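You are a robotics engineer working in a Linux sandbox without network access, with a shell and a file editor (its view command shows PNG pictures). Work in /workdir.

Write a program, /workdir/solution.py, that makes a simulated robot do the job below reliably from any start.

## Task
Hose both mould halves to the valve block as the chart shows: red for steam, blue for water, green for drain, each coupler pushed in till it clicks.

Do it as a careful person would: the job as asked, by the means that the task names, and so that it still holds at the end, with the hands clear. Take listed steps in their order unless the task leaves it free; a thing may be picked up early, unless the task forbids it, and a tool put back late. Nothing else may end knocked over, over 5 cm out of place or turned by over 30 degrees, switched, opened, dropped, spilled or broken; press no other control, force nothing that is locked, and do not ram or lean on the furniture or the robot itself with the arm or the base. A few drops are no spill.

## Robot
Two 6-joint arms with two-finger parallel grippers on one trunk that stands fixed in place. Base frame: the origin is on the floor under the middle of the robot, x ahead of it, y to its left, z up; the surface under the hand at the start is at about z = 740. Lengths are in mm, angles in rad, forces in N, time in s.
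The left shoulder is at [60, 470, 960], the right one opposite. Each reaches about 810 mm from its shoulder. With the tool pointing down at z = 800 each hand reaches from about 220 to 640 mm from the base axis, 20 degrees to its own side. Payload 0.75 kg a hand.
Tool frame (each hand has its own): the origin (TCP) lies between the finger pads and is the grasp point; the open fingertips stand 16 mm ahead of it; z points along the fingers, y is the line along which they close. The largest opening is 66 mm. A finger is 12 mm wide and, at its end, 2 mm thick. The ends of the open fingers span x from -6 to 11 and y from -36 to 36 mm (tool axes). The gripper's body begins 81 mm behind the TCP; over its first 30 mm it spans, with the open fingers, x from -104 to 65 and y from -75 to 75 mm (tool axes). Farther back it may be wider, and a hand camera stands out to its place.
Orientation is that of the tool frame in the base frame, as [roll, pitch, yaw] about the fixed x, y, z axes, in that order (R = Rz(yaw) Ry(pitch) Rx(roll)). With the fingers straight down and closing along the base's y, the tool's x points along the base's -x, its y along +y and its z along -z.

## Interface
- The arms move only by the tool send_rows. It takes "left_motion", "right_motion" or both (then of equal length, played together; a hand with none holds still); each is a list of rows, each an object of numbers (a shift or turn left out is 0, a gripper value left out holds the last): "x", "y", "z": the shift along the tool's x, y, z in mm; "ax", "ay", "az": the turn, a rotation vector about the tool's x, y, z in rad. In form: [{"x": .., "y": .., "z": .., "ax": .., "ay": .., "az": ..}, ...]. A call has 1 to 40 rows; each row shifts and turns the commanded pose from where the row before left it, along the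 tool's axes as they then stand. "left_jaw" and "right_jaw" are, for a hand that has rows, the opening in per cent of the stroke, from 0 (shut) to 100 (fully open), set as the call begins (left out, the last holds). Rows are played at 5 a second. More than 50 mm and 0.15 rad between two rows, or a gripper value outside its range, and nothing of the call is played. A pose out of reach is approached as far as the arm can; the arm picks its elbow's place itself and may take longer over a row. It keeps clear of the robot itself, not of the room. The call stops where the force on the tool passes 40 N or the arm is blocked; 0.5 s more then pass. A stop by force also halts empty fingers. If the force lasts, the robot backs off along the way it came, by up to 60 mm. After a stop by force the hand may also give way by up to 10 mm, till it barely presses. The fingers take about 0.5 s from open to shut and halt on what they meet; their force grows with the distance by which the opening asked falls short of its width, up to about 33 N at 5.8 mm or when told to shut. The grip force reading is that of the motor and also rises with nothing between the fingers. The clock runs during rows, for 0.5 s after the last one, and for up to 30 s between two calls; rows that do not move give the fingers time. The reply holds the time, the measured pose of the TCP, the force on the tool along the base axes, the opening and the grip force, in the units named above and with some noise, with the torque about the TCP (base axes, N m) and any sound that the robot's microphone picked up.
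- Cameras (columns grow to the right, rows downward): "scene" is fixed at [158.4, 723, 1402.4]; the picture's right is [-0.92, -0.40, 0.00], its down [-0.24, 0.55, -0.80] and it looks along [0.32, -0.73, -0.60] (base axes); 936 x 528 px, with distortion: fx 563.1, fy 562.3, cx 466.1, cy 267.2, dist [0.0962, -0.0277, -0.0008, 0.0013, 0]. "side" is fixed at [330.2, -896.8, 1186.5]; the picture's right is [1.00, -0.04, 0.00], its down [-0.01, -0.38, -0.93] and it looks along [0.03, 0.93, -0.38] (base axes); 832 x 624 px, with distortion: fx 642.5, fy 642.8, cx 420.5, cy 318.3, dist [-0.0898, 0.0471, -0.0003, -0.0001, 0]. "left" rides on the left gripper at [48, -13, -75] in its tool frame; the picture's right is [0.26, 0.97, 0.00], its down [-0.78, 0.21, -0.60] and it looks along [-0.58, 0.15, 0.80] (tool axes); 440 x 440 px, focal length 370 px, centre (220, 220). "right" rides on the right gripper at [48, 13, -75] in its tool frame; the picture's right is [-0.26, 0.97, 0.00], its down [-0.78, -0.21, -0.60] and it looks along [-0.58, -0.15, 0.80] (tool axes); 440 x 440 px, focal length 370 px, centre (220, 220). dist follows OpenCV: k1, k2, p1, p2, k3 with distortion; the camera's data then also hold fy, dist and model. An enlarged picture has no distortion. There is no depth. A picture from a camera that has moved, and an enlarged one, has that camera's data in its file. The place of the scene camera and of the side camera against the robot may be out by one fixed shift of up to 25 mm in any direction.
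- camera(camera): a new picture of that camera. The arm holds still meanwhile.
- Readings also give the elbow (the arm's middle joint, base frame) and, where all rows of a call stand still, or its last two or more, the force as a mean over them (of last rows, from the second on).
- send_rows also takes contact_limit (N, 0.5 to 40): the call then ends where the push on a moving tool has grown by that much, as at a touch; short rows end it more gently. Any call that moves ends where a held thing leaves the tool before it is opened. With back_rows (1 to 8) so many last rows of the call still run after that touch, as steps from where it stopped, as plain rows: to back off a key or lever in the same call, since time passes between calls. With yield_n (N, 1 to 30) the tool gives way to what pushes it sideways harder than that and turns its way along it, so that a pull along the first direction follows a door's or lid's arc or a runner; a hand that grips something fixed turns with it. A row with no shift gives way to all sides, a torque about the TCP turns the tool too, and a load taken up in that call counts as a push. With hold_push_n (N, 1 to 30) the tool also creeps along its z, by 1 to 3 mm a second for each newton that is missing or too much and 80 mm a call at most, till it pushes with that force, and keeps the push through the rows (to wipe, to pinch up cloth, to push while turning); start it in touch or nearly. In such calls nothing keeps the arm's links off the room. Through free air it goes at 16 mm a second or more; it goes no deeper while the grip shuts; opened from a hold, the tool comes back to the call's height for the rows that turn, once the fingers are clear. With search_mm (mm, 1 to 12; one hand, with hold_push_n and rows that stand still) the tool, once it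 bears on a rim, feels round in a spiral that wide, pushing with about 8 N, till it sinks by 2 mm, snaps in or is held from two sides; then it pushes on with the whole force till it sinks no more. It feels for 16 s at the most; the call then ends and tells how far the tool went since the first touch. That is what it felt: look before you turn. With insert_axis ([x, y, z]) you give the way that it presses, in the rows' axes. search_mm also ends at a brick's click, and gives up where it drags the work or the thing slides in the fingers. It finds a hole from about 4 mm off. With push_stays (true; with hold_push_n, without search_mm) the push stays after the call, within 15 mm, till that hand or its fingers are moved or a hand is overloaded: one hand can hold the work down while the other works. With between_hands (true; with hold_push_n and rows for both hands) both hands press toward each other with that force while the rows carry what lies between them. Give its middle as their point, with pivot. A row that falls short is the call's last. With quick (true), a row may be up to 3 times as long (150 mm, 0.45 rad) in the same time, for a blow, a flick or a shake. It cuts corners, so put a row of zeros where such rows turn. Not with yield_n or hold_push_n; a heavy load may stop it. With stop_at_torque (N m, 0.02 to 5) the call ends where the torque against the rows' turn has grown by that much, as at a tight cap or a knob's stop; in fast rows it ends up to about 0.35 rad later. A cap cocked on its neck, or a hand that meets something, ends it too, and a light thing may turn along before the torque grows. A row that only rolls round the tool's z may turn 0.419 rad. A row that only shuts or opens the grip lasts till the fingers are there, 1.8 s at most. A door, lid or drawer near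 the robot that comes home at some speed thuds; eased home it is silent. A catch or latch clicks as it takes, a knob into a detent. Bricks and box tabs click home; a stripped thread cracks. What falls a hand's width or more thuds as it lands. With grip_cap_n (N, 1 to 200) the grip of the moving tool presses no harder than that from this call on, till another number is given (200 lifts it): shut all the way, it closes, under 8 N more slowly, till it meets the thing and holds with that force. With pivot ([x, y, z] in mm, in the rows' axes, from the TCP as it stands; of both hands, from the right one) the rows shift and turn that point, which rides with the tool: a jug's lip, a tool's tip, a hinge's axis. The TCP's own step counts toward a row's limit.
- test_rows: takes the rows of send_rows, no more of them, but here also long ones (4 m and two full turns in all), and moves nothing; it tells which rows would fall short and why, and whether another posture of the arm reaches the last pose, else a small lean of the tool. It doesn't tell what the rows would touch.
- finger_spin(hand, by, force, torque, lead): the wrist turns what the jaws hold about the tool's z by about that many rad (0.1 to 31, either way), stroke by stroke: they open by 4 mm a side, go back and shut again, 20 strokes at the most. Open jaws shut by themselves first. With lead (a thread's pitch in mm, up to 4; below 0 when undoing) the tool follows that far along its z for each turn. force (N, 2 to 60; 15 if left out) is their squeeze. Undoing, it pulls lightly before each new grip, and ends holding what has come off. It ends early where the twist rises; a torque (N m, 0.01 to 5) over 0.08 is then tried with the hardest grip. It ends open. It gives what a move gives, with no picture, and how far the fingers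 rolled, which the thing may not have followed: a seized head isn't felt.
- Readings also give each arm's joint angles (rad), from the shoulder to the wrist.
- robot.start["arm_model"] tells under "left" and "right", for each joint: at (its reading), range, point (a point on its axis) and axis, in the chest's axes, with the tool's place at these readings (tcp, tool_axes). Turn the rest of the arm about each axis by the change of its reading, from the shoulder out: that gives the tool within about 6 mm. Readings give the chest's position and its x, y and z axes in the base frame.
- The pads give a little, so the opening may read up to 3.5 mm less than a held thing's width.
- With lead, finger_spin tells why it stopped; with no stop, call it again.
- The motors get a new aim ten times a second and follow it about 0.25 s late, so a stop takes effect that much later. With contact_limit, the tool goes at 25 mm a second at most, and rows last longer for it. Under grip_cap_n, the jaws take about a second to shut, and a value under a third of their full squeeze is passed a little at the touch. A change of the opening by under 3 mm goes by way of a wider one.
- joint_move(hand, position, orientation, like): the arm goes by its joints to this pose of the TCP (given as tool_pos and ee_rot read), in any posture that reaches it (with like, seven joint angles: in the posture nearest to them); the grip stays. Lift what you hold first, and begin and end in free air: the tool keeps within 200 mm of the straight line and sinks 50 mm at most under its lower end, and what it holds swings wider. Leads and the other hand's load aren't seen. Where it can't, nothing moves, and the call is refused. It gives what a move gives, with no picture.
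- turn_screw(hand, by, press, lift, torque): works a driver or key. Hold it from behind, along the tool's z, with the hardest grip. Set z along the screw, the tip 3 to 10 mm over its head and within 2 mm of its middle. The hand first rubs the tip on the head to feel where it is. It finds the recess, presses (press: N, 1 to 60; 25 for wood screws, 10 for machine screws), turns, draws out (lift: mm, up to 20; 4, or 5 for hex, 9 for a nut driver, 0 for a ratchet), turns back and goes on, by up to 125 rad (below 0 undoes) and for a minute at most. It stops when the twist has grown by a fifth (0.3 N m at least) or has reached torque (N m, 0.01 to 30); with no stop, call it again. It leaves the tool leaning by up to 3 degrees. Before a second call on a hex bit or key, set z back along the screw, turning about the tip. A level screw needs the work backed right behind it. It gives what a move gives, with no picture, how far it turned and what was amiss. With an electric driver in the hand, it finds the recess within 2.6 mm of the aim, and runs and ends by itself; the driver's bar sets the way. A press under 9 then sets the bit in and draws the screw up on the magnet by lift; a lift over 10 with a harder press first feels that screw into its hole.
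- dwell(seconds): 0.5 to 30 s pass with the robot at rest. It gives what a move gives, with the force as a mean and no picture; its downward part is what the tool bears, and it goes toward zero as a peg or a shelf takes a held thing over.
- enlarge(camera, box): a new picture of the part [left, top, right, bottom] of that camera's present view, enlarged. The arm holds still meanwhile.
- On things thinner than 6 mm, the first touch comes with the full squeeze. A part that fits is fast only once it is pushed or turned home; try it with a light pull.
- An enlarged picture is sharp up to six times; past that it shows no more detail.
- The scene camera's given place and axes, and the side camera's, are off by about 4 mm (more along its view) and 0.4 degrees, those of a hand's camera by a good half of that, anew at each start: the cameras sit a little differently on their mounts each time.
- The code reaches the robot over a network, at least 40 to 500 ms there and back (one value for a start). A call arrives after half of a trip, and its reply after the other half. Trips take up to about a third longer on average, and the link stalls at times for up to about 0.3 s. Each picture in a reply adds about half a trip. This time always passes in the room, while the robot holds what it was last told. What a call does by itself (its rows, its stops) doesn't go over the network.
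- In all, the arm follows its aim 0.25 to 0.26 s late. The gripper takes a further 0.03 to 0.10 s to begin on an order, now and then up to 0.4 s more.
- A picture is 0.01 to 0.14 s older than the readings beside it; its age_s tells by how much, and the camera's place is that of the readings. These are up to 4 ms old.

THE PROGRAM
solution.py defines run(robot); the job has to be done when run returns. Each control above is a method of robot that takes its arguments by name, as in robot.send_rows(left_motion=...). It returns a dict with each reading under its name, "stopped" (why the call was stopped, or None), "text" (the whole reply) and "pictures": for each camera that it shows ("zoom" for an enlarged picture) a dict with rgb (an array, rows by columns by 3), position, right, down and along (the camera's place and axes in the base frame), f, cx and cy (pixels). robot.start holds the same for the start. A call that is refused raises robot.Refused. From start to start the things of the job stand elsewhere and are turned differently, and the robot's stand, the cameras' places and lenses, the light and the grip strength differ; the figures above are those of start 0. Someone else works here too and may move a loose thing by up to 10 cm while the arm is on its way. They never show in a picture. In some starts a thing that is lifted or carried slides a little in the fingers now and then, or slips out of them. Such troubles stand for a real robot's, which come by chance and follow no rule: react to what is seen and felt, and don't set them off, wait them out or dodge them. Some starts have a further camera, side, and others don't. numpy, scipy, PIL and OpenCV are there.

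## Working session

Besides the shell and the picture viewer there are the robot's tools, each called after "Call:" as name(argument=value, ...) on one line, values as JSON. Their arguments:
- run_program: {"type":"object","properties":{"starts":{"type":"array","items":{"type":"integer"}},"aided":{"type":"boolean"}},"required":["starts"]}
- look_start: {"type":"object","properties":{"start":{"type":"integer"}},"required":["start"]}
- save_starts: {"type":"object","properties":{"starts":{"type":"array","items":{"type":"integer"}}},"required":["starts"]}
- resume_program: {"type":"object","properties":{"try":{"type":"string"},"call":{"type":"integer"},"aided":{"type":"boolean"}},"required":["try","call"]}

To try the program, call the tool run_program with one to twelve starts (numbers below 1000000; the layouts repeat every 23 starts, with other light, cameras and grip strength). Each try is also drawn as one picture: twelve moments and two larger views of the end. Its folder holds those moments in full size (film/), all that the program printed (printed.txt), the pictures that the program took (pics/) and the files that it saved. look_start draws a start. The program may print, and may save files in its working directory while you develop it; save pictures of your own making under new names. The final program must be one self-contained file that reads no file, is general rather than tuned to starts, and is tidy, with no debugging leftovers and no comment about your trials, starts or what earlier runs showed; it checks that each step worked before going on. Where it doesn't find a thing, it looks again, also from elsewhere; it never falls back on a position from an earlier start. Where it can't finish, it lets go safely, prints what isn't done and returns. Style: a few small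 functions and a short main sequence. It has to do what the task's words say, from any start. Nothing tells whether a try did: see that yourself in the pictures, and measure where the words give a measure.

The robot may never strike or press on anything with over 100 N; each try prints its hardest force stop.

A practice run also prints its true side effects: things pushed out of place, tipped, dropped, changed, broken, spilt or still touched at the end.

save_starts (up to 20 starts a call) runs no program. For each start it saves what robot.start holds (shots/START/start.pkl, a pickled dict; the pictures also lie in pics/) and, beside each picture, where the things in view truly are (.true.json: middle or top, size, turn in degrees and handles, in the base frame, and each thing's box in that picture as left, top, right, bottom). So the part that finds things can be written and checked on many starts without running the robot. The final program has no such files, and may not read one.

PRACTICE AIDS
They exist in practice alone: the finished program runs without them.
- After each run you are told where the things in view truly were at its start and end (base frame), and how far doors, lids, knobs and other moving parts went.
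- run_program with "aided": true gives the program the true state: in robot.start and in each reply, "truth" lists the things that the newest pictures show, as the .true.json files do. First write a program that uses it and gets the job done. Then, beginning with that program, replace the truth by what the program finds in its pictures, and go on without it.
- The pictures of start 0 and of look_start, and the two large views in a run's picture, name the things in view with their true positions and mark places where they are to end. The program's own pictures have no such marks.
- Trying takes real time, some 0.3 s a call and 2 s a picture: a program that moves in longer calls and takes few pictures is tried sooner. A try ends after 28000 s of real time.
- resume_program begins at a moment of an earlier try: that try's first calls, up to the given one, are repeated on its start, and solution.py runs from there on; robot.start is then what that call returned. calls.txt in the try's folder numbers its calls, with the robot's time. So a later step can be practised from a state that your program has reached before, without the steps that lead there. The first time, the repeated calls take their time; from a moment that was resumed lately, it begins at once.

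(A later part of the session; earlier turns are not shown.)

```bash
cd /workdir; cat src/b_bench.py src/c_skills.py src/d_main.py
```

```text
# ---------------------------------------------------------------- the row of ports

def port_places(layout):
    """Middles and inward axes of the ports; layout is the row's x, y, yaw and each mould's departure from it."""
    x, y, yaw = (layout[:3] + np.array([layout[3:6], [0, 0, 0], layout[6:9]]))[PORT_BLOCK].T
    middle = np.array([260., 0, -260])[PORT_BLOCK]
    left = np.column_stack([-np.sin(yaw), np.cos(yaw), 0 * yaw])
    places = (np.column_stack([x, y, np.full(12, PORT_Z)]) + middle[:, None] * direction(layout[2] + np.pi / 2)
              + (PORT_ALONG - middle)[:, None] * left)
    return places, np.cross(left, UP)


class Row:
    """The ports as seen so far; fitting them to all sightings also calibrates the arms."""

    ARM_SPREAD = np.r_[np.radians([1.5, .4, .6, 3.5, 2, 2.5]), 3, 3, 4, np.radians([.3, .3, .3])]
    LAYOUT_SPREAD = np.array([100, 100, .3, 2, 2, .01, 2, 2, .01])

    def __init__(self, arms):
        self.arms, self.sightings, self.layout = arms, [], None

    def add(self, view):
        for disc in find_discs(view):
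            self.sightings.append((view.arm, view.q, disc.colour, (disc.at - view.eye) @ view.axes))

    def seen_at(self):
        return np.array([(arm.camera_pose(q) @ np.r_[seen, 1])[:3] for arm, q, _, seen in self.sightings])

    def match(self, layout, points):
        colours = np.array([s[2] for s in self.sightings])
        gaps = norm(points[:, None] - port_places(layout)[0]) + 1e3 * (colours[:, None] != PORT_COLOUR)
        return gaps.argmin(1), gaps.min(1)

    def first_guess(self):
        points = self.seen_at()
        guesses = [np.r_[np.median(points[:, 0]), y, yaw, np.zeros(6)] for y in range(-400, 400, 10) for yaw in (-.3, -.15, 0, .15, .3)]
        return min(guesses, key=lambda g: np.minimum(self.match(g, points)[1], 100).sum())

    def solve(self, tolerance):
        ports, gaps = self.match(self.layout, self.seen_at())
        owner = np.array([self.arms.index(s[0]) for s in self.sightings])
        q, seen = np.array([s[1] for s in self.sightings]), np.array([s[3] for s in self.sightings])
        spread = np.r_[self.ARM_SPREAD, self.ARM_SPREAD, self.LAYOUT_SPREAD]
        expected = np.r_[np.zeros(24), self.layout[:3], np.zeros(6)]

        def misfit(x):
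            places, errors = port_places(x[24:])[0], []
            for k, arm in enumerate(self.arms):
                use = (owner == k) & (gaps < tolerance)
                cameras = arm.camera_pose(q[use], x[12 * k:12 * k + 12])
                model = np.einsum('nk,nkj->nj', places[ports[use]] - cameras[:, :3, 3], cameras[:, :3, :3])
                ratio = seen[use, 2:] / model[:, 2:]
                errors += [((model * ratio - seen[use])[:, :2] / (.15 + .001 * seen[use, 2:])).ravel(), (ratio.ravel() - 1) / .015]
            errors = np.concatenate(errors)
            return np.r_[errors / (1 + (errors * 4 / tolerance) ** 2) ** .25, (x - expected) / spread]

        x = least_squares(misfit, np.r_[self.arms[0].errors, self.arms[1].errors, self.layout], x_scale=spread, max_nfev=20, xtol=1e-4).x
        self.arms[0].errors, self.arms[1].errors, self.layout = x[:12], x[12:24], x[24:]
        self.places, self.axes = port_places(self.layout)

    def refit(self):
        """Returns which ports have been seen where the fit has them."""
        if len(self.sightings) < 6:
            return set()
        if self.layout is None:
            self.layout = self.first_guess()
            self.solve(100)
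        self.solve(30)
        self.solve(8)
        ports, gaps = self.match(self.layout, self.seen_at())
        return set(ports[gaps < 12])


# ---------------------------------------------------------------- looking

PARKED = np.array([300., 440., 1000.])


def park_pose(arm):
    return pose(PARKED * [1, arm.sign, 1], hand_axes(direction(0)))


def move_both(arms, poses):
    rows = [arm.rows_to(arm.joints_for(T), 48.) for arm, T in zip(arms, poses)]
    count = min(40, max(map(len, rows)) + 1)
    reply = arms[0].robot.send_rows(**{arm.side + '_motion': (own + [{'x': 0.}] * count)[:count] for arm, own in zip(arms, rows)})
    for arm in arms:
        arm.note(reply)
        if reply['stopped']:
            arm.aim = arm.q


def survey(arms, row):
    """Pictures from above along the whole bench, then of the ports from near and askew."""
    views = []

    def look_from(*stations):
        move_both(arms, [pose(p, hand_axes(direction(yaw), pitch, roll)) for p, yaw, pitch, roll in stations])
        for arm in arms:
            views.append(arm.look())
            row.add(views[-1])

    for y in (100, 280, 460):
        look_from(([320, y, 1000], 0, 0, 0), ([320, y - 520, 1000], 0, 0, 0))
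    row.refit()
    for ports, yaw, pitch, roll in (((1, 10), .55, .15, 0), ((4, 10), -.5, .3, 0), ((1, 7), 0, .4, .3)):
        stations = []
        for arm, port in zip(arms, ports):
            heading = row.layout[2] + yaw * arm.sign
            stations.append((row.places[port] - 135 * direction(heading) + 85 * UP, heading, pitch, -roll * arm.sign))
        look_from(*stations)
    seen = row.refit()
    log('survey', sorted(seen), row.layout, *[np.r_[np.degrees(a.errors[:6]), a.errors[6:9]] for a in arms])  #D
    for view in views:
        view.place()
    return views


def overview_pose(arm, point, distance=290.):
    """A pose from which the point shows just clear of the fingertips, as nearly from above as the reach allows."""
    out = point - arm.shoulder
    for pitch in np.arange(0, .6, .1):
        axes = hand_axes(direction(np.arctan2(out[1], out[0])), pitch)
        T = pose(point - axes @ (arm.mount @ np.r_[distance * unit(np.array([0, -.25, 1])), 1])[:3], axes)
        if arm.stretch(T) < REACH - 10:
            break
    return T


# ---------------------------------------------------------------- picking

GRIP_ALONG = 4.                      # where the fingers take a coupler
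JAW = 33.


def grasp_pose(part, pitch, roll):
    axes = hand_axes(part.axis, pitch, roll)
    T = pose(part.at + GRIP_ALONG * part.axis - 7 * axes[:, 2], axes)
    lowest = min((T @ [x, y, 16, 1])[2] for x in (-6, 6) for y in (-JAW / 2, JAW / 2))
    return shifted(T, axes[:, 2] / axes[2, 2] * max(0, TABLE + .5 - lowest))


def in_hand(arm, part):
    T = arm.hand
    return part._replace(at=(part.at - T[:3, 3]) @ T[:3, :3], axis=part.axis @ T[:3, :3])


def in_room(arm, held):
    T = arm.hand
    return held._replace(at=T[:3, :3] @ held.at + T[:3, 3], axis=T[:3, :3] @ held.axis)


def pick(arm, part, pitch, roll):
    """Take the coupler; returns its place in the hand."""
    for _ in range(3):
        arm.move(shifted(grasp_pose(part, pitch, roll), 60 * UP - 8 * part.axis), still=1, jaw=JAW)
        view = arm.look()
        near = min(find_couplers(view, part.colour), key=lambda p: norm(p.at - part.at), default=None)
        log('close look', part, near)  #D
        keep(view, 'close')  #D
        if near is None or norm(near.at - part.at) > 45:
            raise Trouble('the coupler is not where it was')
        moved, part = norm(near.at - part.at) > 15 or near.axis @ part.axis < .95, near
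        if not moved:
            break
    T = grasp_pose(part, pitch, roll)
    arm.move(shifted(T, 38 * UP), exact=True)
    arm.move(shifted(T, 21 * UP), exact=True)
    arm.move(T, exact=True, step=12)
    arm.grip(0, 2)
    if not 14 < arm.width < 21:
        raise Trouble('the fingers closed on %.0f mm, which is no coupler' % arm.width)
    arm.holding = True
    held = in_hand(arm, part)
    log('held', held)  #D
    return held._replace(at=held.at * [1, 0, 1], axis=unit(held.axis * [1, 0, 1]))


def find_held(arm, view, held):
    """The coupler's place in the hand now; it may have slid or swung between the fingers."""
    grip = held.at + GRIP_ALONG * held.axis
    guesses = []
    for swing in (0, -.15, .15, -.3, .3, -.5, .5):
        axis = turn([0, swing, 0]) @ held.axis
        for slide in (0, -3, 3, -6, 6, -10, 10):
            for sink in (0, -3, 3):
                guesses.append(in_room(arm, held._replace(at=grip + (slide - GRIP_ALONG) * axis + [0, 0, sink], axis=axis)))
    likeliest = max(guesses, key=lambda g: likeness(view, g.colour, g.at, g.axis))
    part = max((fit(view, coupler_outline, g, 3, .15, .1, (3, 2, 1, .6)) for g in (guesses[0], likeliest)), key=lambda p: p.quality)
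    log('find held', in_hand(arm, part), 'was', held)  #D
    if part.quality < .3:
        raise Trouble('the coupler cannot be made out between the fingers')
    return in_hand(arm, part)


def let_go(arm):
    arm.holding = False
    arm.grip(JAW, 1)
    T = arm.hand
    arm.move(shifted(T, -30 * T[:3, 2]), shifted(T, -30 * T[:3, 2] + 60 * UP))


# ---------------------------------------------------------------- seating

def offer_pose(held, place, axis, roll, gap):
    """The hand's pose that has the coupler on the port's axis, its tip `gap` short of the face."""
    left = unit(np.array([0, 1., 0]) - held.axis[1] * held.axis)
    axes = turn(roll * axis) @ np.column_stack([axis, *across(axis)]) @ np.array([held.axis, left, np.cross(held.axis, left)])
    return pose(place - gap * axis - axes @ (held.at + TIP * held.axis), axes)


def depth_in(arm, held, place, axis):
    part = in_room(arm, held)
    tip = part.at + TIP * part.axis - place
    log('   tip', np.array([axis, *across(axis)]) @ tip, 'angle', np.degrees(np.array(across(axis)) @ part.axis))  #D
    return tip @ axis


def carry(arm, held, place, axis, roll, height=110.):
    start, goal = arm.hand, offer_pose(held, place, axis, roll, 42)
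    lift = (TABLE + height - start[2, 3]) * UP
    back = min(0, (place - start[:3, 3]) @ axis - 70) * axis
    arm.move(shifted(start, 30 * UP), shifted(start, lift + back), shifted(goal, (TABLE + height - goal[2, 3]) * UP), goal, step=35)
    arm.move(offer_pose(held, place, axis, roll, 30))
    arm.move(offer_pose(held, place, axis, roll, 20), exact=True, still=1)


def sight_port(view, colour, place, axis):
    disc = fit(view, disc_outline, Part(colour, place, axis, 0), .05, .002, .002, (4, 2, 1))
    log('port', disc.at - place, disc.quality)  #D
    return disc.at if disc.quality > .25 and norm(disc.at - place) < 5 else place


def press(arm, T, lag, force, point):
    """Rows that hold this pose while the soft joints wind up to give the force at the point."""
    torque = arm.jacobian(arm.q).T @ np.r_[force, np.cross(point - T[:3, 3], force)] / 1000
    return arm.rows_to(arm.joints_for(T) + lag + torque / STIFFNESS, 25.)


def seat(arm, held, place, axis, roll):
    view = arm.look()
    held = find_held(arm, view, held)
    place = sight_port(view, held.colour, place, axis)
    keep(view, 'port')  #D
    for gap in (13, 7, 2):
        arm.move(offer_pose(held, place, axis, roll, gap), exact=True, step=6)
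        depth_in(arm, held, place, axis)  #D
    lag = arm.aim - arm.q
    arm.move(offer_pose(held, place, axis, roll, -6), exact=True, step=4)
    if depth_in(arm, held, place, axis) < 2.5:
        log('SEARCH')  #D
        aimed = arm.forward(arm.aim)[:3, :3]
        arm.send([{'x': 0.}] * 2, hold_push_n=9, search_mm=3, insert_axis=(axis @ aimed).tolist())
        depth_in(arm, held, place, axis)  #D
        arm.send([{'x': 0.}] * 2)  #D
        depth_in(arm, held, place, axis)  #D
        arm.aim = arm.q + lag
        view = arm.look()
        held = find_held(arm, view, held)
        keep(view, 'in')  #D
        if depth_in(arm, held, place, axis) < 2.5:
            raise Trouble('the nipple did not find the hole')
        part = in_room(arm, held)
        off = part.at + TIP * part.axis - place
        place = place + off - (off @ axis) * axis
    clicked = False
    for force in (24, 28, 32, 36):
        log('PUSH', force)  #D
        reply = arm.send(press(arm, offer_pose(held, place, axis, roll, -10), lag, force * axis, place))
        clicked = 'snap' in reply['text']
        depth_in(arm, held, place, axis)  #D
        if clicked:
            break
    arm.send(arm.rows_to(arm.q, 35.))
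    depth_in(arm, held, place, axis)  #D
    if not clicked:
        raise Trouble('no click')


def plan(arms, part, place, axis):
    best = None
    for arm in arms:
        for pitch in (.35, .45, .25, .55, .15):
            held = Part(part.colour, np.array([0, 0, 8.]), axis @ hand_axes(axis, pitch), 0)
            rolls = [r for r in (0, .15, -.15, .3, -.3) if arm.stretch(grasp_pose(part, pitch, r)) < REACH]
            offers = [r for r in (0, .15, -.15, .3, -.3, .45, -.45) if arm.stretch(offer_pose(held, place, axis, r, -NIPPLE)) < REACH - 5]
            if rolls and offers:
                cost = abs(pitch - .35) * 2 + abs(rolls[0]) * 2 + abs(offers[0]) + abs(place[1] - arm.shoulder[1]) / 1000
                if best is None or cost < best[0]:
                    best = cost, arm, pitch, rolls[0], offers[0]
    if best is None:
        raise Trouble('out of reach')
    return best[1:]


def run(robot):
    arms = [Arm(robot, 'left'), Arm(robot, 'right')]
    row = Row(arms)
    views = survey(arms, row)
    move_both(arms, [park_pose(a) for a in arms])
    for colour, ports in ((BLUE, (4, 1)), (RED, (3, 0))):
        parts = sorted(distinct([p for v in views for p in find_couplers(v, colour)]), key=lambda p: -p.at[1])
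        log(parts)
        spot = parts[1].at
        for port in ports:
            arm = arms[0]
            try:
                arm.move(overview_pose(arm, spot), still=1, jaw=66)
                view = arm.look()
                found = [p for p in find_couplers(view, colour) if p.at[2] < 770]
                keep(view, 'over')
                part = min(found, key=lambda p: norm(p.at - spot))
                arm, pitch, roll, offer = plan(arms[:1], part, row.places[port], row.axes[port])
                log('PLAN', port, part, pitch, roll, offer)
                held = pick(arm, part, pitch, roll)
                carry(arm, held, row.places[port], row.axes[port], offer)
                seat(arm, held, row.places[port], row.axes[port], offer)
                print(port, 'ok', end='; ')
            except (Trouble, ValueError) as e:
                print(port, e, end='; '); log('TROUBLE', e)
            let_go(arm)
            spot = row.places[port] + [-60, 80, -30]
```

```bash
cd /workdir; ls runs/014_start0 runs/014_start0/film; grep -n -A14 'SEARCH' runs/014_start*/log.txt | cut -c1-330 | head -70
```

```text
runs/014_start0:
calls.txt
film
film.png
k001_over.jpg
k002_close.jpg
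k003_port.jpg
k004_over.jpg
k005_close.jpg
k006_port.jpg
k007_over.jpg
k008_close.jpg
k009_port.jpg
k010_over.jpg
k011_close.jpg
k012_close.jpg
log.txt
pics
printed.txt
solution.py

runs/014_start0/film:
00_0s.png
01_11s.png
02_16s.png
03_29s.png
04_41s.png
05_46s.png
06_57s.png
07_63s.png
08_74s.png
09_86s.png
10_91s.png
11_100s.png
runs/014_start1/log.txt:40:SEARCH
runs/014_start1/log.txt-41-l t 39.00 at [549.2  97.4 791.4] lag [  0 -30  61 -27 -67  36] F [-1.90, 0.20, 2.20] w 17.60 the left tool went since the first touch: [7.0, 1.5, -0.6] stopped in row 2 (left hand): it sank and bears again, or is held from two sides; the commanded pose is now the measured one
runs/014_start1/log.txt-42-   tip [ 8.   -0.35 -2.65] angle [-0.17 -1.74]
runs/014_start1/log.txt-43-l t 40.10 at [549.1  97.5 791.4] lag [ 0  1 -1  0  1  0] F [0.60, 0.50, 1.60] w 17.60
runs/014_start1/log.txt-44-   tip [ 7.9  -0.25 -2.64] angle [-0.17 -1.74]
runs/014_start1/log.txt-45-find held <B [11.1  0.8 10.3] [-0.967, 0.023, 0.252] q0.53> was <B [10.3  1.  10.1] [-0.934, -0.009, 0.356] q0.67>
runs/014_start1/log.txt-46-PIC 4 in
runs/014_start1/log.txt-47-   tip [7.23 0.44 0.5 ] angle [1.52 4.48]
runs/014_start1/log.txt-48-PUSH 24
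runs/014_start1/log.txt-49-l t 41.50 at [551.6  98.6 793.4] lag [-105   11  -59  -27    0   -8] F [-28.00, 8.10, -2.60] w 17.60
runs/014_start1/log.txt-50-   tip [9.1  0.03 0.83] angle [-1.02  1.5 ]
runs/014_start1/log.txt-51-PUSH 28
runs/014_start1/log.txt-52-l t 42.30 at [554.1  98.6 793.4] lag [-116   -3  -37  -41  -20   -5] F [-29.90, 7.30, -2.50] w 17.60
runs/014_start1/log.txt-53-   tip [11.55  0.18  0.77] angle [-0.84  1.38]
runs/014_start1/log.txt-54-PUSH 32
--
runs/014_start1/log.txt:99:SEARCH
runs/014_start1/log.txt-100-l t 76.20 at [550.9 285.8 792.2] lag [  -6  -23   80  -68 -128   71] F [3.00, -1.50, 3.10] w 16.60 the left tool went since the first touch: [6.9, -0.1, 1.4] stopped in row 2 (left hand): it sank and bears again, or is held from two sides; the commanded pose is now the measured one
runs/014_start1/log.txt-101-   tip [ 9.98 -0.15 -2.28] angle [-0.15 -4.18]
runs/014_start1/log.txt-102-l t 77.20 at [550.8 285.8 792.2] lag [0 0 0 0 0 0] F [2.80, -1.90, 1.60] w 16.60
runs/014_start1/log.txt-103-   tip [ 9.88 -0.15 -2.28] angle [-0.15 -4.18]
runs/014_start1/log.txt-104-find held <B [ 7.3  1.2 12.7] [-0.982, 0.033, 0.188] q0.47> was <B [8.1 0.9 9.9] [-0.936, 0.001, 0.351] q0.62>
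runs/014_start1/log.txt-105-PIC 8 in
runs/014_start1/log.txt-106-   tip [11.56  1.04  1.15] angle [1.45 5.54]
runs/014_start1/log.txt-107-PUSH 24
runs/014_start1/log.txt-108-l t 78.50 at [551.6 287.  794.6] lag [-62   8 -50 -18 -12 -12] F [-22.00, 1.80, -4.00] w 16.60
runs/014_start1/log.txt-109-   tip [11.21  0.03  0.04] angle [-0.76  1.  ]
runs/014_start1/log.txt-110-PUSH 28
runs/014_start1/log.txt-111-l t 79.30 at [551.7 287.  794.6] lag [-68   5 -50 -28 -23  -8] F [-17.70, -1.40, -2.90] w 16.60
runs/014_start1/log.txt-112-   tip [11.29  0.04 -0.02] angle [-0.8   0.82]
runs/014_start1/log.txt-113-PUSH 32
--
runs/014_start5/log.txt:137:SEARCH
runs/014_start5/log.txt-138-l t 103.30 at [494.5 148.3 786.6] lag [ -4 -11  22 -23 -30  22] F [0.10, 0.70, 0.10] w 17.50 the left tool went since the first touch: [6.3, 1.2, -0.8] stopped in row 2 (left hand): it sank and bears again, or is held from two sides; the commanded pose is now the measured one
runs/014_start5/log.txt-139-   tip [ 7.92 -0.33 -2.88] angle [-0.21 -1.16]
runs/014_start5/log.txt-140-l t 104.50 at [494.5 148.2 786.6] lag [0 0 0 0 0 0] F [1.70, -2.10, 2.40] w 17.50
runs/014_start5/log.txt-141-   tip [ 7.92 -0.43 -2.88] angle [-0.22 -1.16]
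runs/014_start5/log.txt-142-find held <R [ 4.5 -1.7  8.5] [-0.971, 0.006, 0.239] q0.44> was <R [ 4.8 -1.8  8.1] [-0.942, -0.003, 0.334] q0.49>
runs/014_start5/log.txt-143-PIC 10 in
runs/014_start5/log.txt-144-   tip [ 8.34 -0.05  0.61] angle [0.35 4.49]
runs/014_start5/log.txt-145-PUSH 24
runs/014_start5/log.txt-146-l t 106.50 at [496.7 150.  789.8] lag [-93   8 -49 -25   5 -15] F [-22.00, 3.10, -2.70] w 17.50
runs/014_start5/log.txt-147-   tip [9.93 1.25 0.94] angle [-0.8  1.2]
runs/014_start5/log.txt-148-PUSH 28
runs/014_start5/log.txt-149-l t 107.50 at [497.2 150.1 790.1] lag [-105    2  -42  -38  -13  -11] F [-26.40, 4.10, -1.80] w 17.50
runs/014_start5/log.txt-150-   tip [10.4   1.34  1.06] angle [-0.72  0.9 ]
runs/014_start5/log.txt-151-PUSH 32
--
runs/014_start8/log.txt:40:SEARCH
runs/014_start8/log.txt-41-l t 42.70 at [549.8 204.7 788.7] lag [ -1 -23  46 -34 -62  31] F [1.00, 0.20, 3.40] w 17.50 the left tool went since the first touch: [8.0, 0.3, -0.2] stopped in row 2 (left hand): it sank and bears again, or is held from two sides; the commanded pose is now the measured one
runs/014_start8/log.txt-42-   tip [ 9.24 -0.72 -1.23] angle [-0.05 -1.7 ]
runs/014_start8/log.txt-43-l t 43.80 at [549.7 204.7 788.7] lag [ 0  0 -1  0  0  0] F [1.20, -1.10, 2.40] w 17.50
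runs/014_start8/log.txt-44-   tip [ 9.14 -0.72 -1.23] angle [-0.05 -1.7 ]
runs/014_start8/log.txt-45-find held <B [7.3 1.  7.4] [-0.966, 0.026, 0.257] q0.48> was <B [7.5 0.9 6.8] [-0.937, -0.001, 0.348] q0.62>
runs/014_start8/log.txt-46-PIC 4 in
runs/014_start8/log.txt-47-   tip [9.65 0.03 1.31] angle [1.43 3.8 ]
runs/014_start8/log.txt-48-PUSH 24
runs/014_start8/log.txt-49-l t 45.30 at [550.2 206.3 791.1] lag [-76  -1 -43 -22 -16 -13] F [-21.60, 3.30, -4.40] w 17.50
runs/014_start8/log.txt-50-   tip [9.56 0.58 1.09] angle [-0.95  0.89]
runs/014_start8/log.txt-51-PUSH 28
runs/014_start8/log.txt-52-l t 46.20 at [550.4 206.3 791.1] lag [-85  -4 -43 -32 -26 -11] F [-18.50, -2.50, -3.00] w 17.50
runs/014_start8/log.txt-53-   tip [9.74 0.58 1.02] angle [-0.95  0.77]
runs/014_start8/log.txt-54-PUSH 32
--
runs/014_start8/log.txt:155:SEARCH
runs/014_start8/log.txt-156-l t 99.10 at [546.6 251.2 782. ] lag [ -8 -15  18 -19 -45  11] F [-1.90, 1.10, 0.90] w 16.50 the left tool went since the first touch: [6.9, 0.3, -3.2] stopped in row 2 (left hand): it sank and bears again, or is held from two sides; the commanded pose is now the measured one
runs/014_start8/log.txt-157-   tip [ 7.94 -0.09 -5.84] angle [ 0.18 -1.66]
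runs/014_start8/log.txt-158-l t 100.20 at [546.5 251.2 782.1] lag [0 0 0 0 0 0] F [-2.50, 0.90, 0.30] w 16.50
runs/014_start8/log.txt-159-   tip [ 7.84 -0.09 -5.74] angle [ 0.18 -1.66]
runs/014_start8/log.txt-160-find held <R [3.4 1.4 6.4] [-0.989, 0.048, 0.137] q0.46> was <R [5.2 0.8 5.4] [-0.94, 0.018, 0.341] q0.59>
```

```bash
cd /workdir; sed -n 1,140p runs/014_start8/log.txt | cut -c1-250
```

```text
survey [0, 1, 2, 3, 4, 5, 6, 7, 8, 9, 10, 11] [571.53 134.06   0.01  -0.35   0.01   0.    -0.07  -0.28  -0.  ] [-0.29  0.05  0.05 -0.15  0.14 -0.31 -0.1  -0.56  3.42] [-1.49 -0.08 -0.2   4.62 -0.83  0.29  0.23 -0.04  4.92]
[<B [492.1 215.  748. ] [0.975, -0.219, 0.025] q0.78>, <B [481.1 146.9 739.4] [0.967, -0.251, 0.052] q0.64>, <B [468.8 -41.6 737.4] [0.962, 0.266, 0.056] q0.63>, <B [ 480.8 -111.5  749.5] [0.957, 0.289, 0.03] q0.78>]
l t 23.00 at [418.4 175.5 929.1] lag [  2  14 -30  -1  10  -8] F [-8.00, 6.50, -1.50] w 66.00
   off [-4.19  4.3  -2.19] [0.17 0.3  0.56]
PIC 1 over
PLAN 4 <B [476.4 145.1 745. ] [0.972, -0.226, 0.061] q0.70> 0.35 0 0
l t 25.50 at [468.6 147.5 823.2] lag [ 3 13  0 -7 -4 13] F [1.20, -0.30, 2.70] w 33.00
   off [1.4  0.29 6.17] [-0.25 -0.26 -0.18]
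close look <B [476.4 145.1 745. ] [0.972, -0.226, 0.061] q0.70> <B [473.  145.9 750.4] [0.973, -0.231, 0.007] q0.74>
PIC 2 close
l t 26.80 at [470.5 145.  792.6] lag [-4  8 -3 -4 -9  5] F [-6.20, 6.30, 1.40] w 33.00
   off [-3.78 -0.57 -3.02] [0.42 0.42 0.05]
l t 27.80 at [475.2 144.6 779.2] lag [ -3   5   7 -11 -19  13] F [-2.40, 2.30, 2.60] w 33.00
   off [ 0.9  -0.94  0.57] [ 0.09  0.2  -0.05]
l t 28.90 at [477.2 143.4 760.3] lag [ -2   6  14 -12 -14  17] F [0.90, -0.30, 4.10] w 33.00
   off [ 2.99 -2.23  2.67] [-0.45 -0.5  -0.2 ]
l t 30.30 at [477.5 144.2 759.3] lag [-1  5 10 -8 -8  8] F [-1.60, 0.90, 4.10] w 17.50
held <B [7.7 0.7 6.5] [-0.935, -0.002, 0.354] q0.74>
l t 32.60 at [498.6 203.9 793.7] lag [ -2   8   6 -10 -12   5] F [1.70, -0.20, 1.90] w 17.50
   off [ 0.04 -1.77  4.86] [-0.2   0.05  0.16]
l t 33.50 at [505.4 205.5 787.4] lag [ -6   5 -13  -3  -1  -4] F [-7.50, 4.60, 0.90] w 17.50
   off [-5.19 -0.3  -1.44] [0.11 0.52 0.05]
l t 34.60 at [521.  206.9 787.9] lag [ -2   2 -11  -9  -3   3] F [-8.00, 4.60, 1.70] w 17.50
   off [ 0.39  1.12 -0.97] [0.01 0.24 0.01]
find held <B [7.5 0.9 6.8] [-0.937, -0.001, 0.348] q0.62> was <B [7.7 0.  6.5] [-0.935, -0.0, 0.354] q0.74>
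port [-0.    0.43  0.15] 0.58
PIC 3 port
l t 36.10 at [528.1 203.8 790.2] lag [-5  0 -5 -5 -3  0] F [-8.00, 6.30, 0.80] w 17.50
   off [ 0.75 -1.59  1.09] [ 0.01 -0.2  -0.13]
   tip [-12.22  -1.66   1.2 ] angle [-0.13  0.2 ]
l t 37.00 at [532.7 205.7 788.4] lag [ -6   2 -12  -1   4  -3] F [-8.50, 5.10, 1.60] w 17.50
   off [-0.67  0.3  -0.72] [ 0.01 -0.14 -0.13]
   tip [-7.64  0.24 -0.64] angle [-0.13  0.14]
l t 37.90 at [538.  205.5 789.6] lag [-6  1 -8 -3 -6 -7] F [-9.60, 5.50, 1.70] w 17.50
   off [-0.37  0.11  0.48] [0.06 0.26 0.4 ]
   tip [-2.42  0.33  0.34] angle [ 0.4  -0.26]
l t 39.20 at [541.9 204.4 789.2] lag [-11   5 -12 -10 -18  -3] F [-15.10, 7.90, 5.10] w 17.50
   off [-4.47 -1.01  0.07] [ 0.27  0.73 -0.09]
   tip [ 1.41 -1.   -0.31] angle [-0.09 -0.72]
SEARCH
l t 42.70 at [549.8 204.7 788.7] lag [ -1 -23  46 -34 -62  31] F [1.00, 0.20, 3.40] w 17.50 the left tool went since the first touch: [8.0, 0.3, -0.2] stopped in row 2 (left hand): it sank and bears again, or is held from two sides; the commanded pos
   tip [ 9.24 -0.72 -1.23] angle [-0.05 -1.7 ]
l t 43.80 at [549.7 204.7 788.7] lag [ 0  0 -1  0  0  0] F [1.20, -1.10, 2.40] w 17.50
   tip [ 9.14 -0.72 -1.23] angle [-0.05 -1.7 ]
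find held <B [7.3 1.  7.4] [-0.966, 0.026, 0.257] q0.48> was <B [7.5 0.9 6.8] [-0.937, -0.001, 0.348] q0.62>
PIC 4 in
   tip [9.65 0.03 1.31] angle [1.43 3.8 ]
PUSH 24
l t 45.30 at [550.2 206.3 791.1] lag [-76  -1 -43 -22 -16 -13] F [-21.60, 3.30, -4.40] w 17.50
   tip [9.56 0.58 1.09] angle [-0.95  0.89]
PUSH 28
l t 46.20 at [550.4 206.3 791.1] lag [-85  -4 -43 -32 -26 -11] F [-18.50, -2.50, -3.00] w 17.50
   tip [9.74 0.58 1.02] angle [-0.95  0.77]
PUSH 32
l t 47.10 at [550.6 206.4 791. ] lag [-96  -7 -45 -39 -30 -11] F [-24.30, -0.50, -2.80] w 17.50
   tip [9.94 0.68 0.92] angle [-0.95  0.77]
PUSH 36
l t 48.00 at [550.9 206.2 791.3] lag [-106   -9  -46  -47  -36   -9] F [-30.40, 2.40, -3.80] w 17.50
   tip [10.24  0.42  1.22] angle [-1.06  0.77]
l t 49.30 at [550.9 206.1 791.3] lag [-1 -1  1  2 -2 -1] F [4.60, -0.90, -1.60] w 17.50
   tip [10.25  0.32  1.23] angle [-1.09  0.78]
TROUBLE no click
l t 50.90 at [551.3 205.7 791.2] lag [ 0  0 -1  0  5  2] F [3.70, -2.30, -0.30] w 32.50
l t 52.20 at [536.3 209.2 864.7] lag [ -2 -14 -26   3   6 -15] F [0.20, 0.40, -4.90] w 32.50
   off [ -6.82   3.53 -15.44] [0.89 1.57 0.65]
l t 53.90 at [446.7 288.6 939. ] lag [-11 -13  10  -4  -9 -13] F [9.20, -5.50, 0.60] w 65.50
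   off [-1.64 -5.38 -2.89] [0.13 0.75 0.13]
PIC 5 over
PLAN 1 <B [538.4 241.5 745.4] [0.97, -0.237, 0.049] q0.75> 0.35 0 0
l t 56.00 at [528.8 239.2 823.6] lag [ -7  11   6  -8 -13  -1] F [0.90, 0.00, 3.90] w 32.50
   off [-0.87 -4.36  6.38] [-0.37 -0.04  0.  ]
close look <B [538.4 241.5 745.4] [0.97, -0.237, 0.049] q0.75> <B [535.8 242.3 750. ] [0.969, -0.248, 0.015] q0.83>
PIC 6 close
l t 57.30 at [530.3 244.7 791.7] lag [-10  16 -22   3  -3 -17] F [-7.40, 3.60, 1.40] w 32.50
   off [-6.61  2.6  -3.9 ] [0.35 0.53 0.26]
l t 58.20 at [535.8 241.2 777.8] lag [-12  14 -19  -3  -9  -8] F [-8.90, 3.20, 2.70] w 32.50
   off [-1.11 -0.88 -0.81] [ 0.13  0.35 -0.32]
l t 59.40 at [541.3 245.6 759.8] lag [ -3  16 -17   6  -4 -10] F [-5.50, 4.80, 4.90] w 32.20
   off [4.34 3.54 2.19] [ 0.05 -0.64  0.14]
l t 60.70 at [540.8 244.5 758.1] lag [ -6  11 -14   7  -4 -13] F [-6.60, 4.40, 3.70] w 16.80
held <B [ 6.9 -3.3  6. ] [-0.936, -0.002, 0.351] q0.83>
l t 63.80 at [493.  387.8 793.4] lag [-12  20 -12 -18  -5   5] F [1.40, -1.60, 2.10] w 16.50
   off [-3.75 -5.71  5.34] [-0.56 -0.06 -0.11]
l t 64.70 at [499.5 388.8 788.8] lag [-13  18 -29 -10   5 -11] F [-6.80, -0.40, 1.70] w 16.50
   off [-9.27 -4.87  0.74] [-0.57  0.45  0.29]
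l t 65.80 at [517.7 393.7 787.1] lag [-11  17 -31 -21   4  -2] F [-8.50, 0.30, 1.90] w 16.50
   off [-1.    0.04 -0.98] [-0.19  0.23  0.03]
find held <B [8.3 0.9 6. ] [-0.948, 0.008, 0.317] q0.62> was <B [ 6.9 -0.   6. ] [-0.936, -0.0, 0.351] q0.83>
port [ 0.18 -0.3   0.34] 0.62
PIC 7 port
l t 67.20 at [527.7 393.4 789.2] lag [-10  18 -34 -20  10   3] F [-8.30, -0.50, 1.10] w 16.50
   off [0.21 0.93 0.57] [ 0.07 -0.22 -0.21]
   tip [-12.74   0.83   0.68] angle [-0.21  0.22]
l t 68.20 at [533.2 393.  788.3] lag [-10  17 -33 -18   6   4] F [-7.80, 1.10, 1.50] w 16.50
   off [-0.28  0.52 -0.33] [ 0.17  0.18 -0.11]
   tip [-7.3   0.5  -0.42] angle [-0.11 -0.18]
l t 69.20 at [538.9 392.3 789. ] lag [-12  16 -28 -11   0  -2] F [-8.40, 0.30, 1.80] w 16.50
   off [ 0.33 -0.28  0.36] [ 0.23  0.13 -0.03]
   tip [-1.69 -0.26  0.3 ] angle [-0.03 -0.12]
l t 70.40 at [545.6 392.3 788.5] lag [-13  16 -26 -10 -10  -7] F [-10.80, 0.40, 4.50] w 16.50
   off [-0.98 -0.3  -0.15] [0.07 0.41 0.2 ]
   tip [ 4.96 -0.18 -0.36] angle [ 0.2  -0.41]
PUSH 24
l t 71.50 at [550.5 392.7 788.3] lag [-30   5 -56 -29 -25   0] F [-25.70, -1.30, 1.10] w 16.50
   tip [10.05  0.05 -0.25] angle [-0.    0.22]
PUSH 28
l t 72.50 at [551.  392.8 788.4] lag [-34   2 -58 -28 -32  -1] F [-25.90, -0.80, 0.80] w 16.50
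   tip [10.55  0.12 -0.15] angle [-0.08  0.22]
PUSH 32
l t 73.40 at [554.4 393.  789.2] lag [-36  -3 -55 -29 -31   2] F [-21.00, -0.60, -2.50] w 16.50 heard: snap
   tip [14.04  0.22  0.94] angle [-0.26  0.79]
l t 74.50 at [554.9 392.9 789.1] lag [ 1  1 -5 -5 12 -2] F [11.40, 0.20, -1.50] w 16.50
   tip [14.59  0.23  1.03] angle [0.08 1.19]
l t 76.10 at [554.9 393.  789.1] lag [ 2  1 -5 -8 12 -1] F [0.10, -0.90, -1.00] w 33.50
l t 77.40 at [537.4 392.9 867.2] lag [ -2  -8 -19  -7   0 -10] F [-1.10, 0.90, -4.90] w 33.50
   off [ -7.49  -0.39 -10.14] [-0.23  1.6   0.64]
[<R [508.5 352.1 748.2] [1.0, 0.008, 0.014] q0.74>, <R [507.9 280.6 748.8] [1.0, -0.001, 0.01] q0.79>, <R [ 493.2 -221.1  749.1] [0.981, -0.194, 0.016] q0.81>, <R [ 488.2 -295.1  735.4] [0.98, -0.196, 0.042] q0.74>, <R [ 467.4 -297.2  766. ] [0.987, 
l t 79.60 at [436.9 290.9 935.6] lag [ -3   5 -25  -4  -4 -12] F [-1.10, 0.30, -3.70] w 66.00
   off [-8.3   1.56 -5.08] [0.39 1.39 0.59]
PIC 8 over
PLAN 3 <R [509.6 280.3 744.4] [0.999, -0.003, 0.041] q0.68> 0.35 0 0
l t 82.10 at [497.9 274.6 822.9] lag [-10  13   3 -22 -11  11] F [1.50, -0.70, 4.10] w 33.00
   off [-2.35 -5.69  5.63] [-0.58  0.13 -0.18]
close look <R [509.6 280.3 744.4] [0.999, -0.003, 0.041] q0.68> <R [506.1 280.4 750.6] [1.0, -0.002, 0.003] q0.81>
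PIC 9 close
l t 83.40 at [501.4 286.2 791.9] lag [ -8  19 -27   2   2 -18] F [-7.70, 4.00, 1.90] w 33.00
   off [-6.16  5.87 -3.68] [0.42 0.27 0.58]
l t 84.30 at [508.1 281.5 778.9] lag [ -6  18 -24   1  -5 -12] F [-6.60, 3.40, 1.80] w 33.00
   off [0.55 1.11 0.31] [ 0.25  0.15 -0.07]
l t 85.40 at [508.6 280.8 757.7] lag [ -4  17 -20   0  -7  -8] F [-7.70, 4.40, 8.60] w 33.20
   off [1.03 0.41 0.12] [ 0.03 -0.02 -0.03]
l t 86.70 at [509.9 280.9 758.1] lag [ -1  16 -18 -11  -3  -8] F [-5.90, 2.80, 3.80] w 17.50
held <R [ 6.1 -0.4  5.7] [-0.939, -0.01, 0.344] q0.81>
l t 88.60 at [494.8 253.5 793.5] lag [  1  21 -14  -5  -6   1] F [2.20, 0.50, 2.30] w 17.50
   off [-2.47  1.86  6.04] [-0.11 -0.03  0.25]
l t 89.50 at [499.7 252.3 786.7] lag [ -9  16 -32   4   4 -18] F [-9.30, 3.60, 2.20] w 17.50
   off [-9.58  0.52 -0.76] [0.09 0.55 0.27]
l t 90.60 at [520.  252.  786.6] lag [ -6  11 -23 -12  -3  -1] F [-8.90, 4.70, 1.50] w 17.50
   off [ 0.8   0.16 -0.89] [-0.12  0.44 -0.03]
find held <R [5.2 0.8 5.4] [-0.94, 0.018, 0.341] q0.59> was <R [ 6.1 -0.   5.7] [-0.939, -0.0, 0.344] q0.81>
```

```bash
cd /workdir; for s in 0 1 5 8 13; do echo "=== $s"; grep -E -A2 '^(PUSH|SEARCH)|^PLAN|TROUBLE' runs/014_start$s/log.txt | grep -v -E '^--|off \[|close look' | awk '/^PLAN/{print; next} /^PUSH/{printf "%s ", $0; next} /^SEARCH/{printf "SEARCH ";next} /^TROUBLE/{print;next} /^l t/{match($0,/F \[[^]]*\]/); f=substr($0,RSTART,RLENGTH); s=""; if ($0 ~ /snap/) s=" SNAP"; if ($0 ~ /stopped/) s=s " STOP"; last=f s; next} /tip/{print last, $0}' | cut -c1-160; done
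```

```text
=== 0
PLAN 4 <B [428.4 -17.2 744.4] [0.948, 0.316, 0.046] q0.60> 0.35 -0.15 0
PUSH 24 F [-23.10, 6.80, -0.60]    tip [13.55  0.86 -0.51] angle [-0.69  0.86]
PUSH 28 F [-21.30, -0.20, -3.10] SNAP    tip [15.79  0.97  0.07] angle [-0.81  1.14]
PLAN 1 <B [484.7 101.5 742.2] [0.99, -0.109, 0.092] q0.72> 0.35 0 0
PUSH 24 F [-22.30, 1.70, 0.50]    tip [11.12  0.36 -0.33] angle [-0.86  0.22]
PUSH 28 F [-20.80, 0.90, -1.50] SNAP    tip [14.14  0.42  0.16] angle [-0.9   0.39]
PLAN 3 <R [402.8 156.1 741.3] [0.924, -0.383, 0.024] q0.58> 0.35 0 0
PUSH 24 F [-27.80, 8.30, -1.60]    tip [12.89  1.15 -0.93] angle [-0.39  0.7 ]
PUSH 28 F [-27.10, 5.40, -2.90]    tip [13.62  0.81 -1.17] angle [-0.7   0.76]
PUSH 32 F [-33.00, 7.00, -2.40]    tip [14.25  1.19 -1.17] angle [-0.88  0.93]
PUSH 36 F [-26.70, 1.20, -6.20] SNAP    tip [18.21  1.12 -0.97] angle [-1.06  1.84]
PLAN 0 <R [443.5 219.3 766.8] [0.945, 0.314, -0.089] q0.42> 0.35 0 0
TROUBLE the fingers closed on 14 mm, which is no coupler
=== 1
PLAN 4 <B [474.3  91.2 744.4] [0.994, -0.088, 0.057] q0.67> 0.35 0 0
SEARCH F [-1.90, 0.20, 2.20] STOP    tip [ 8.   -0.35 -2.65] angle [-0.17 -1.74]
PUSH 24 F [-28.00, 8.10, -2.60]    tip [9.1  0.03 0.83] angle [-1.02  1.5 ]
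PUSH 28 F [-29.90, 7.30, -2.50]    tip [11.55  0.18  0.77] angle [-0.84  1.38]
PUSH 32 F [-32.20, 6.90, -4.10] SNAP    tip [13.62 -0.03  0.66] angle [-1.13  1.57]
PLAN 1 <B [531.7 190.9 740.7] [0.973, 0.216, 0.078] q0.75> 0.35 0 0
SEARCH F [3.00, -1.50, 3.10] STOP    tip [ 9.98 -0.15 -2.28] angle [-0.15 -4.18]
PUSH 24 F [-22.00, 1.80, -4.00]    tip [11.21  0.03  0.04] angle [-0.76  1.  ]
PUSH 28 F [-17.70, -1.40, -2.90]    tip [11.29  0.04 -0.02] angle [-0.8   0.82]
PUSH 32 F [-20.60, -3.20, -3.70]    tip [11.29  0.04 -0.12] angle [-0.8   0.82]
PUSH 36 F [-26.50, -0.20, -4.20]    tip [11.4  -0.02 -0.12] angle [-0.91  0.83]
TROUBLE no click
PLAN 3 <R [476.1 214.1 744.6] [0.936, -0.348, 0.054] q0.69> 0.35 0 0
PUSH 24 F [-24.40, 5.80, 0.70]    tip [10.72 -0.13  0.52] angle [-0.89  0.82]
PUSH 28 F [-24.70, 2.50, -0.40] SNAP    tip [12.57  0.07  1.35] angle [-1.06  1.13]
PLAN 0 <R [497.8 269.3 764.7] [0.891, 0.448, -0.067] q0.46> 0.35 0 0
TROUBLE the coupler cannot be made out between the fingers
=== 5
PLAN 4 <B [394.7  43.9 744.6] [0.982, 0.173, 0.076] q0.62> 0.35 0 0
PUSH 24 F [-20.30, 1.80, -1.00] SNAP    tip [13.81  0.82  0.83] angle [-0.62  0.58]
PLAN 1 <B [477.  172.4 744.5] [0.983, 0.173, 0.054] q0.70> 0.35 0 0
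PUSH 24 F [-21.10, 0.10, 0.80]    tip [11.84  1.15 -0.66] angle [-0.39  0.19]
PUSH 28 F [-16.30, -1.30, -0.80]    tip [13.11  1.14 -0.11] angle [-0.63  0.49]
PUSH 32 F [-18.20, -3.60, -1.40] SNAP    tip [15.41  1.13  0.46] angle [-0.59  0.67]
PLAN 3 <R [397.3 177.2 745.9] [0.89, 0.455, 0.024] q0.60> 0.35 0 0
SEARCH F [0.10, 0.70, 0.10] STOP    tip [ 7.92 -0.33 -2.88] angle [-0.21 -1.16]
PUSH 24 F [-22.00, 3.10, -2.70]    tip [9.93 1.25 0.94] angle [-0.8  1.2]
PUSH 28 F [-26.40, 4.10, -1.80]    tip [10.4   1.34  1.06] angle [-0.72  0.9 ]
PUSH 32 F [-23.60, -0.20, -2.30]    tip [11.    1.2   1.28] angle [-0.95  0.91]
PUSH 36 F [-21.20, -2.60, -3.90] SNAP    tip [16.96  1.46  3.16] angle [-0.67  2.  ]
PLAN 0 <R [428.1 285.  752.1] [0.788, 0.615, -0.006] q0.47> 0.35 0 0
TROUBLE the coupler is not where it was
=== 8
PLAN 4 <B [476.4 145.1 745. ] [0.972, -0.226, 0.061] q0.70> 0.35 0 0
SEARCH F [1.00, 0.20, 3.40] STOP    tip [ 9.24 -0.72 -1.23] angle [-0.05 -1.7 ]
PUSH 24 F [-21.60, 3.30, -4.40]    tip [9.56 0.58 1.09] angle [-0.95  0.89]
PUSH 28 F [-18.50, -2.50, -3.00]    tip [9.74 0.58 1.02] angle [-0.95  0.77]
PUSH 32 F [-24.30, -0.50, -2.80]    tip [9.94 0.68 0.92] angle [-0.95  0.77]
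PUSH 36 F [-30.40, 2.40, -3.80]    tip [10.24  0.42  1.22] angle [-1.06  0.77]
TROUBLE no click
PLAN 1 <B [538.4 241.5 745.4] [0.97, -0.237, 0.049] q0.75> 0.35 0 0
PUSH 24 F [-25.70, -1.30, 1.10]    tip [10.05  0.05 -0.25] angle [-0.    0.22]
PUSH 28 F [-25.90, -0.80, 0.80]    tip [10.55  0.12 -0.15] angle [-0.08  0.22]
PUSH 32 F [-21.00, -0.60, -2.50] SNAP    tip [14.04  0.22  0.94] angle [-0.26  0.79]
PLAN 3 <R [509.6 280.3 744.4] [0.999, -0.003, 0.041] q0.68> 0.35 0 0
SEARCH F [-1.90, 1.10, 0.90] STOP    tip [ 7.94 -0.09 -5.84] angle [ 0.18 -1.66]
PUSH 24 F [-19.50, 1.10, -5.50]    tip [9.68 0.51 0.17] angle [-0.84  1.35]
PUSH 28 F [-25.00, 1.40, -3.90]    tip [9.84 0.54 0.05] angle [-0.82  0.95]
PUSH 32 F [-22.90, -1.00, -4.50]    tip [ 9.92  0.5  -0.07] angle [-0.92  0.73]
PUSH 36 F [-28.80, -1.30, -2.80]    tip [10.12  0.5  -0.07] angle [-0.92  0.73]
TROUBLE no click
PLAN 0 <R [512.3 353.6 743.5] [0.964, 0.262, 0.047] q0.74> 0.35 0 0
PUSH 24 F [-20.80, -2.30, -0.70]    tip [ 9.21 -0.39  0.47] angle [-0.5   0.34]
PUSH 28 F [-22.40, -3.70, -2.00]    tip [10.3  -0.43  0.21] angle [-0.77  0.23]
PUSH 32 F [-23.40, -2.10, -3.10]    tip [10.71 -0.32  0.48] angle [-0.81  0.35]
PUSH 36 F [-21.00, -3.00, -4.70] SNAP    tip [13.89 -0.37  2.44] angle [-0.7   1.04]
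=== 13
PLAN 4 <B [494.5  86.  741.1] [0.95, 0.299, 0.09] q0.69> 0.35 0 0
PUSH 24 F [-27.20, 6.00, -0.60] SNAP    tip [13.86  0.12  0.47] angle [-0.3  0.4]
PLAN 1 <B [537.4 199.6 742.1] [0.992, -0.108, 0.061] q0.79> 0.35 0 0
PUSH 24 F [-24.80, 0.40, 0.80]    tip [10.03  0.24 -0.49] angle [-0.27  0.2 ]
PUSH 28 F [-21.50, -0.40, -0.80]    tip [10.44  0.27 -0.36] angle [-0.23  0.25]
PUSH 32 F [-19.40, -2.30, -3.30]    tip [12.93  0.43  0.91] angle [-0.38  0.88]
PUSH 36 F [-20.50, -2.60, -4.90] SNAP    tip [14.66  0.28  2.07] angle [-0.41  1.17]
PLAN 3 <R [413.2 243.  745.6] [0.926, 0.374, 0.039] q0.72> 0.35 0 0
PUSH 24 F [-25.30, 3.60, 0.50]    tip [10.03  0.29  0.19] angle [-0.63  0.31]
PUSH 28 F [-22.80, 1.20, -1.20] SNAP    tip [13.19  0.37  1.31] angle [-0.77  0.99]
PLAN 0 <R [452.3 348.8 748.9] [0.639, 0.769, 0.026] q0.74> 0.35 0 0
PUSH 24 F [-23.70, 0.20, -3.10]    tip [11.15  0.38  0.27] angle [0.15 0.41]
PUSH 28 F [-20.90, -1.00, -0.70]    tip [11.46  0.37  0.4 ] angle [0.15 0.47]
PUSH 32 F [-23.40, -1.30, -1.60]    tip [11.97  0.44  0.41] angle [0.07 0.46]
PUSH 36 F [-24.20, -1.00, -4.40]    tip [14.23  0.25  1.48] angle [0.06 1.1 ]
TROUBLE no click
```

```bash
cd /workdir; grep -n 'heard' runs/014_start*/log.txt | cut -c1-200; cat runs/014_start8/printed.txt; head -30 runs/014_start8/calls.txt | cut -c1-220
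```

```text
runs/014_start0/log.txt:44:l t 36.80 at [497.4  51.1 791. ] lag [-117  -18   -5  -63  -22    5] F [-21.30, -0.20, -3.10] w 17.20 heard: snap
runs/014_start0/log.txt:92:l t 59.20 at [498.9 238.1 789.1] lag [-67 -12 -26 -56 -20  18] F [-20.80, 0.90, -1.50] w 16.50 heard: snap
runs/014_start0/log.txt:147:l t 83.50 at [500.   96.6 788.8] lag [-135  -19  -28  -70  -17    4] F [-26.70, 1.20, -6.20] w 16.50 heard: snap
runs/014_start1/log.txt:55:l t 43.20 at [556.2  98.5 793.2] lag [-128   -9  -30  -51  -23    2] F [-32.20, 6.90, -4.10] w 17.60 heard: snap
runs/014_start1/log.txt:167:l t 103.00 at [550.8 144.9 788.7] lag [-112   12  -52  -34  -11  -11] F [-24.70, 2.50, -0.40] w 17.60 heard: snap
runs/014_start1/log.txt:203:l t 124.00 at [488.8 324.9 836. ] lag [-49 -65 -29 -19  18 -16] F [-1.20, -0.40, -0.70] w 34.90 heard: snap stopped in row 3 (left hand): the force on the tool passed its l
runs/014_start13/log.txt:41:l t 38.90 at [549.5 149.6 787.3] lag [-78 -15  -9 -45 -30   6] F [-27.20, 6.00, -0.60] w 17.50 heard: snap
runs/014_start13/log.txt:95:l t 63.60 at [552.2 337.7 790. ] lag [-50 -19 -34 -36 -35   9] F [-20.50, -2.60, -4.90] w 16.40 heard: snap
runs/014_start13/log.txt:144:l t 87.40 at [548.8 196.1 787.7] lag [-80 -13 -23 -39 -21   8] F [-22.80, 1.20, -1.20] w 17.50 heard: snap
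runs/014_start13/log.txt:200:l t 114.40 at [551.6 387.6 787.9] lag [  4  -2   1 -17   5   8] F [-1.80, 0.70, 2.50] w 16.40 heard: snap
runs/014_start5/log.txt:41:l t 46.30 at [500.9 103.5 788.6] lag [-98  -6 -16 -50 -12   2] F [-20.30, 1.80, -1.00] w 17.50 heard: snap
runs/014_start5/log.txt:92:l t 74.30 at [500.5 292.2 788.1] lag [-64 -12 -29 -47 -17  18] F [-18.20, -3.60, -1.40] w 16.30 heard: snap
runs/014_start5/log.txt:155:l t 109.60 at [503.6 150.3 791.5] lag [-124   -1  -45  -51    0  -10] F [-21.20, -2.60, -3.90] w 16.70 heard: snap
runs/014_start8/log.txt:110:l t 73.40 at [554.4 393.  789.2] lag [-36  -3 -55 -29 -31   2] F [-21.00, -0.60, -2.50] w 16.50 heard: snap
runs/014_start8/log.txt:228:l t 131.30 at [552.4 443.1 789.1] lag [-34   3 -76 -36 -28   2] F [-21.00, -3.00, -4.70] w 16.50 heard: snap
4 no click; 1 ok; 3 no click; 0 ok; 1 2.5 s send_rows
2 2.7 s camera
3 3.1 s camera
4 4.9 s send_rows
5 5.1 s camera
6 5.5 s camera
7 7.3 s send_rows
8 7.5 s camera
9 7.9 s camera
10 10.0 s send_rows
11 10.3 s camera
12 10.6 s camera
13 13.4 s send_rows
14 13.6 s camera
15 13.9 s camera
16 16.2 s send_rows
17 16.4 s camera
18 16.8 s camera
19 20.3 s send_rows
20 23.0 s send_rows
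21 23.2 s camera
22 25.5 s send_rows
23 25.7 s camera
24 26.8 s send_rows
25 27.8 s send_rows
26 28.9 s send_rows
27 30.3 s send_rows
28 32.6 s send_rows
29 33.5 s send_rows
30 34.6 s send_rows
```

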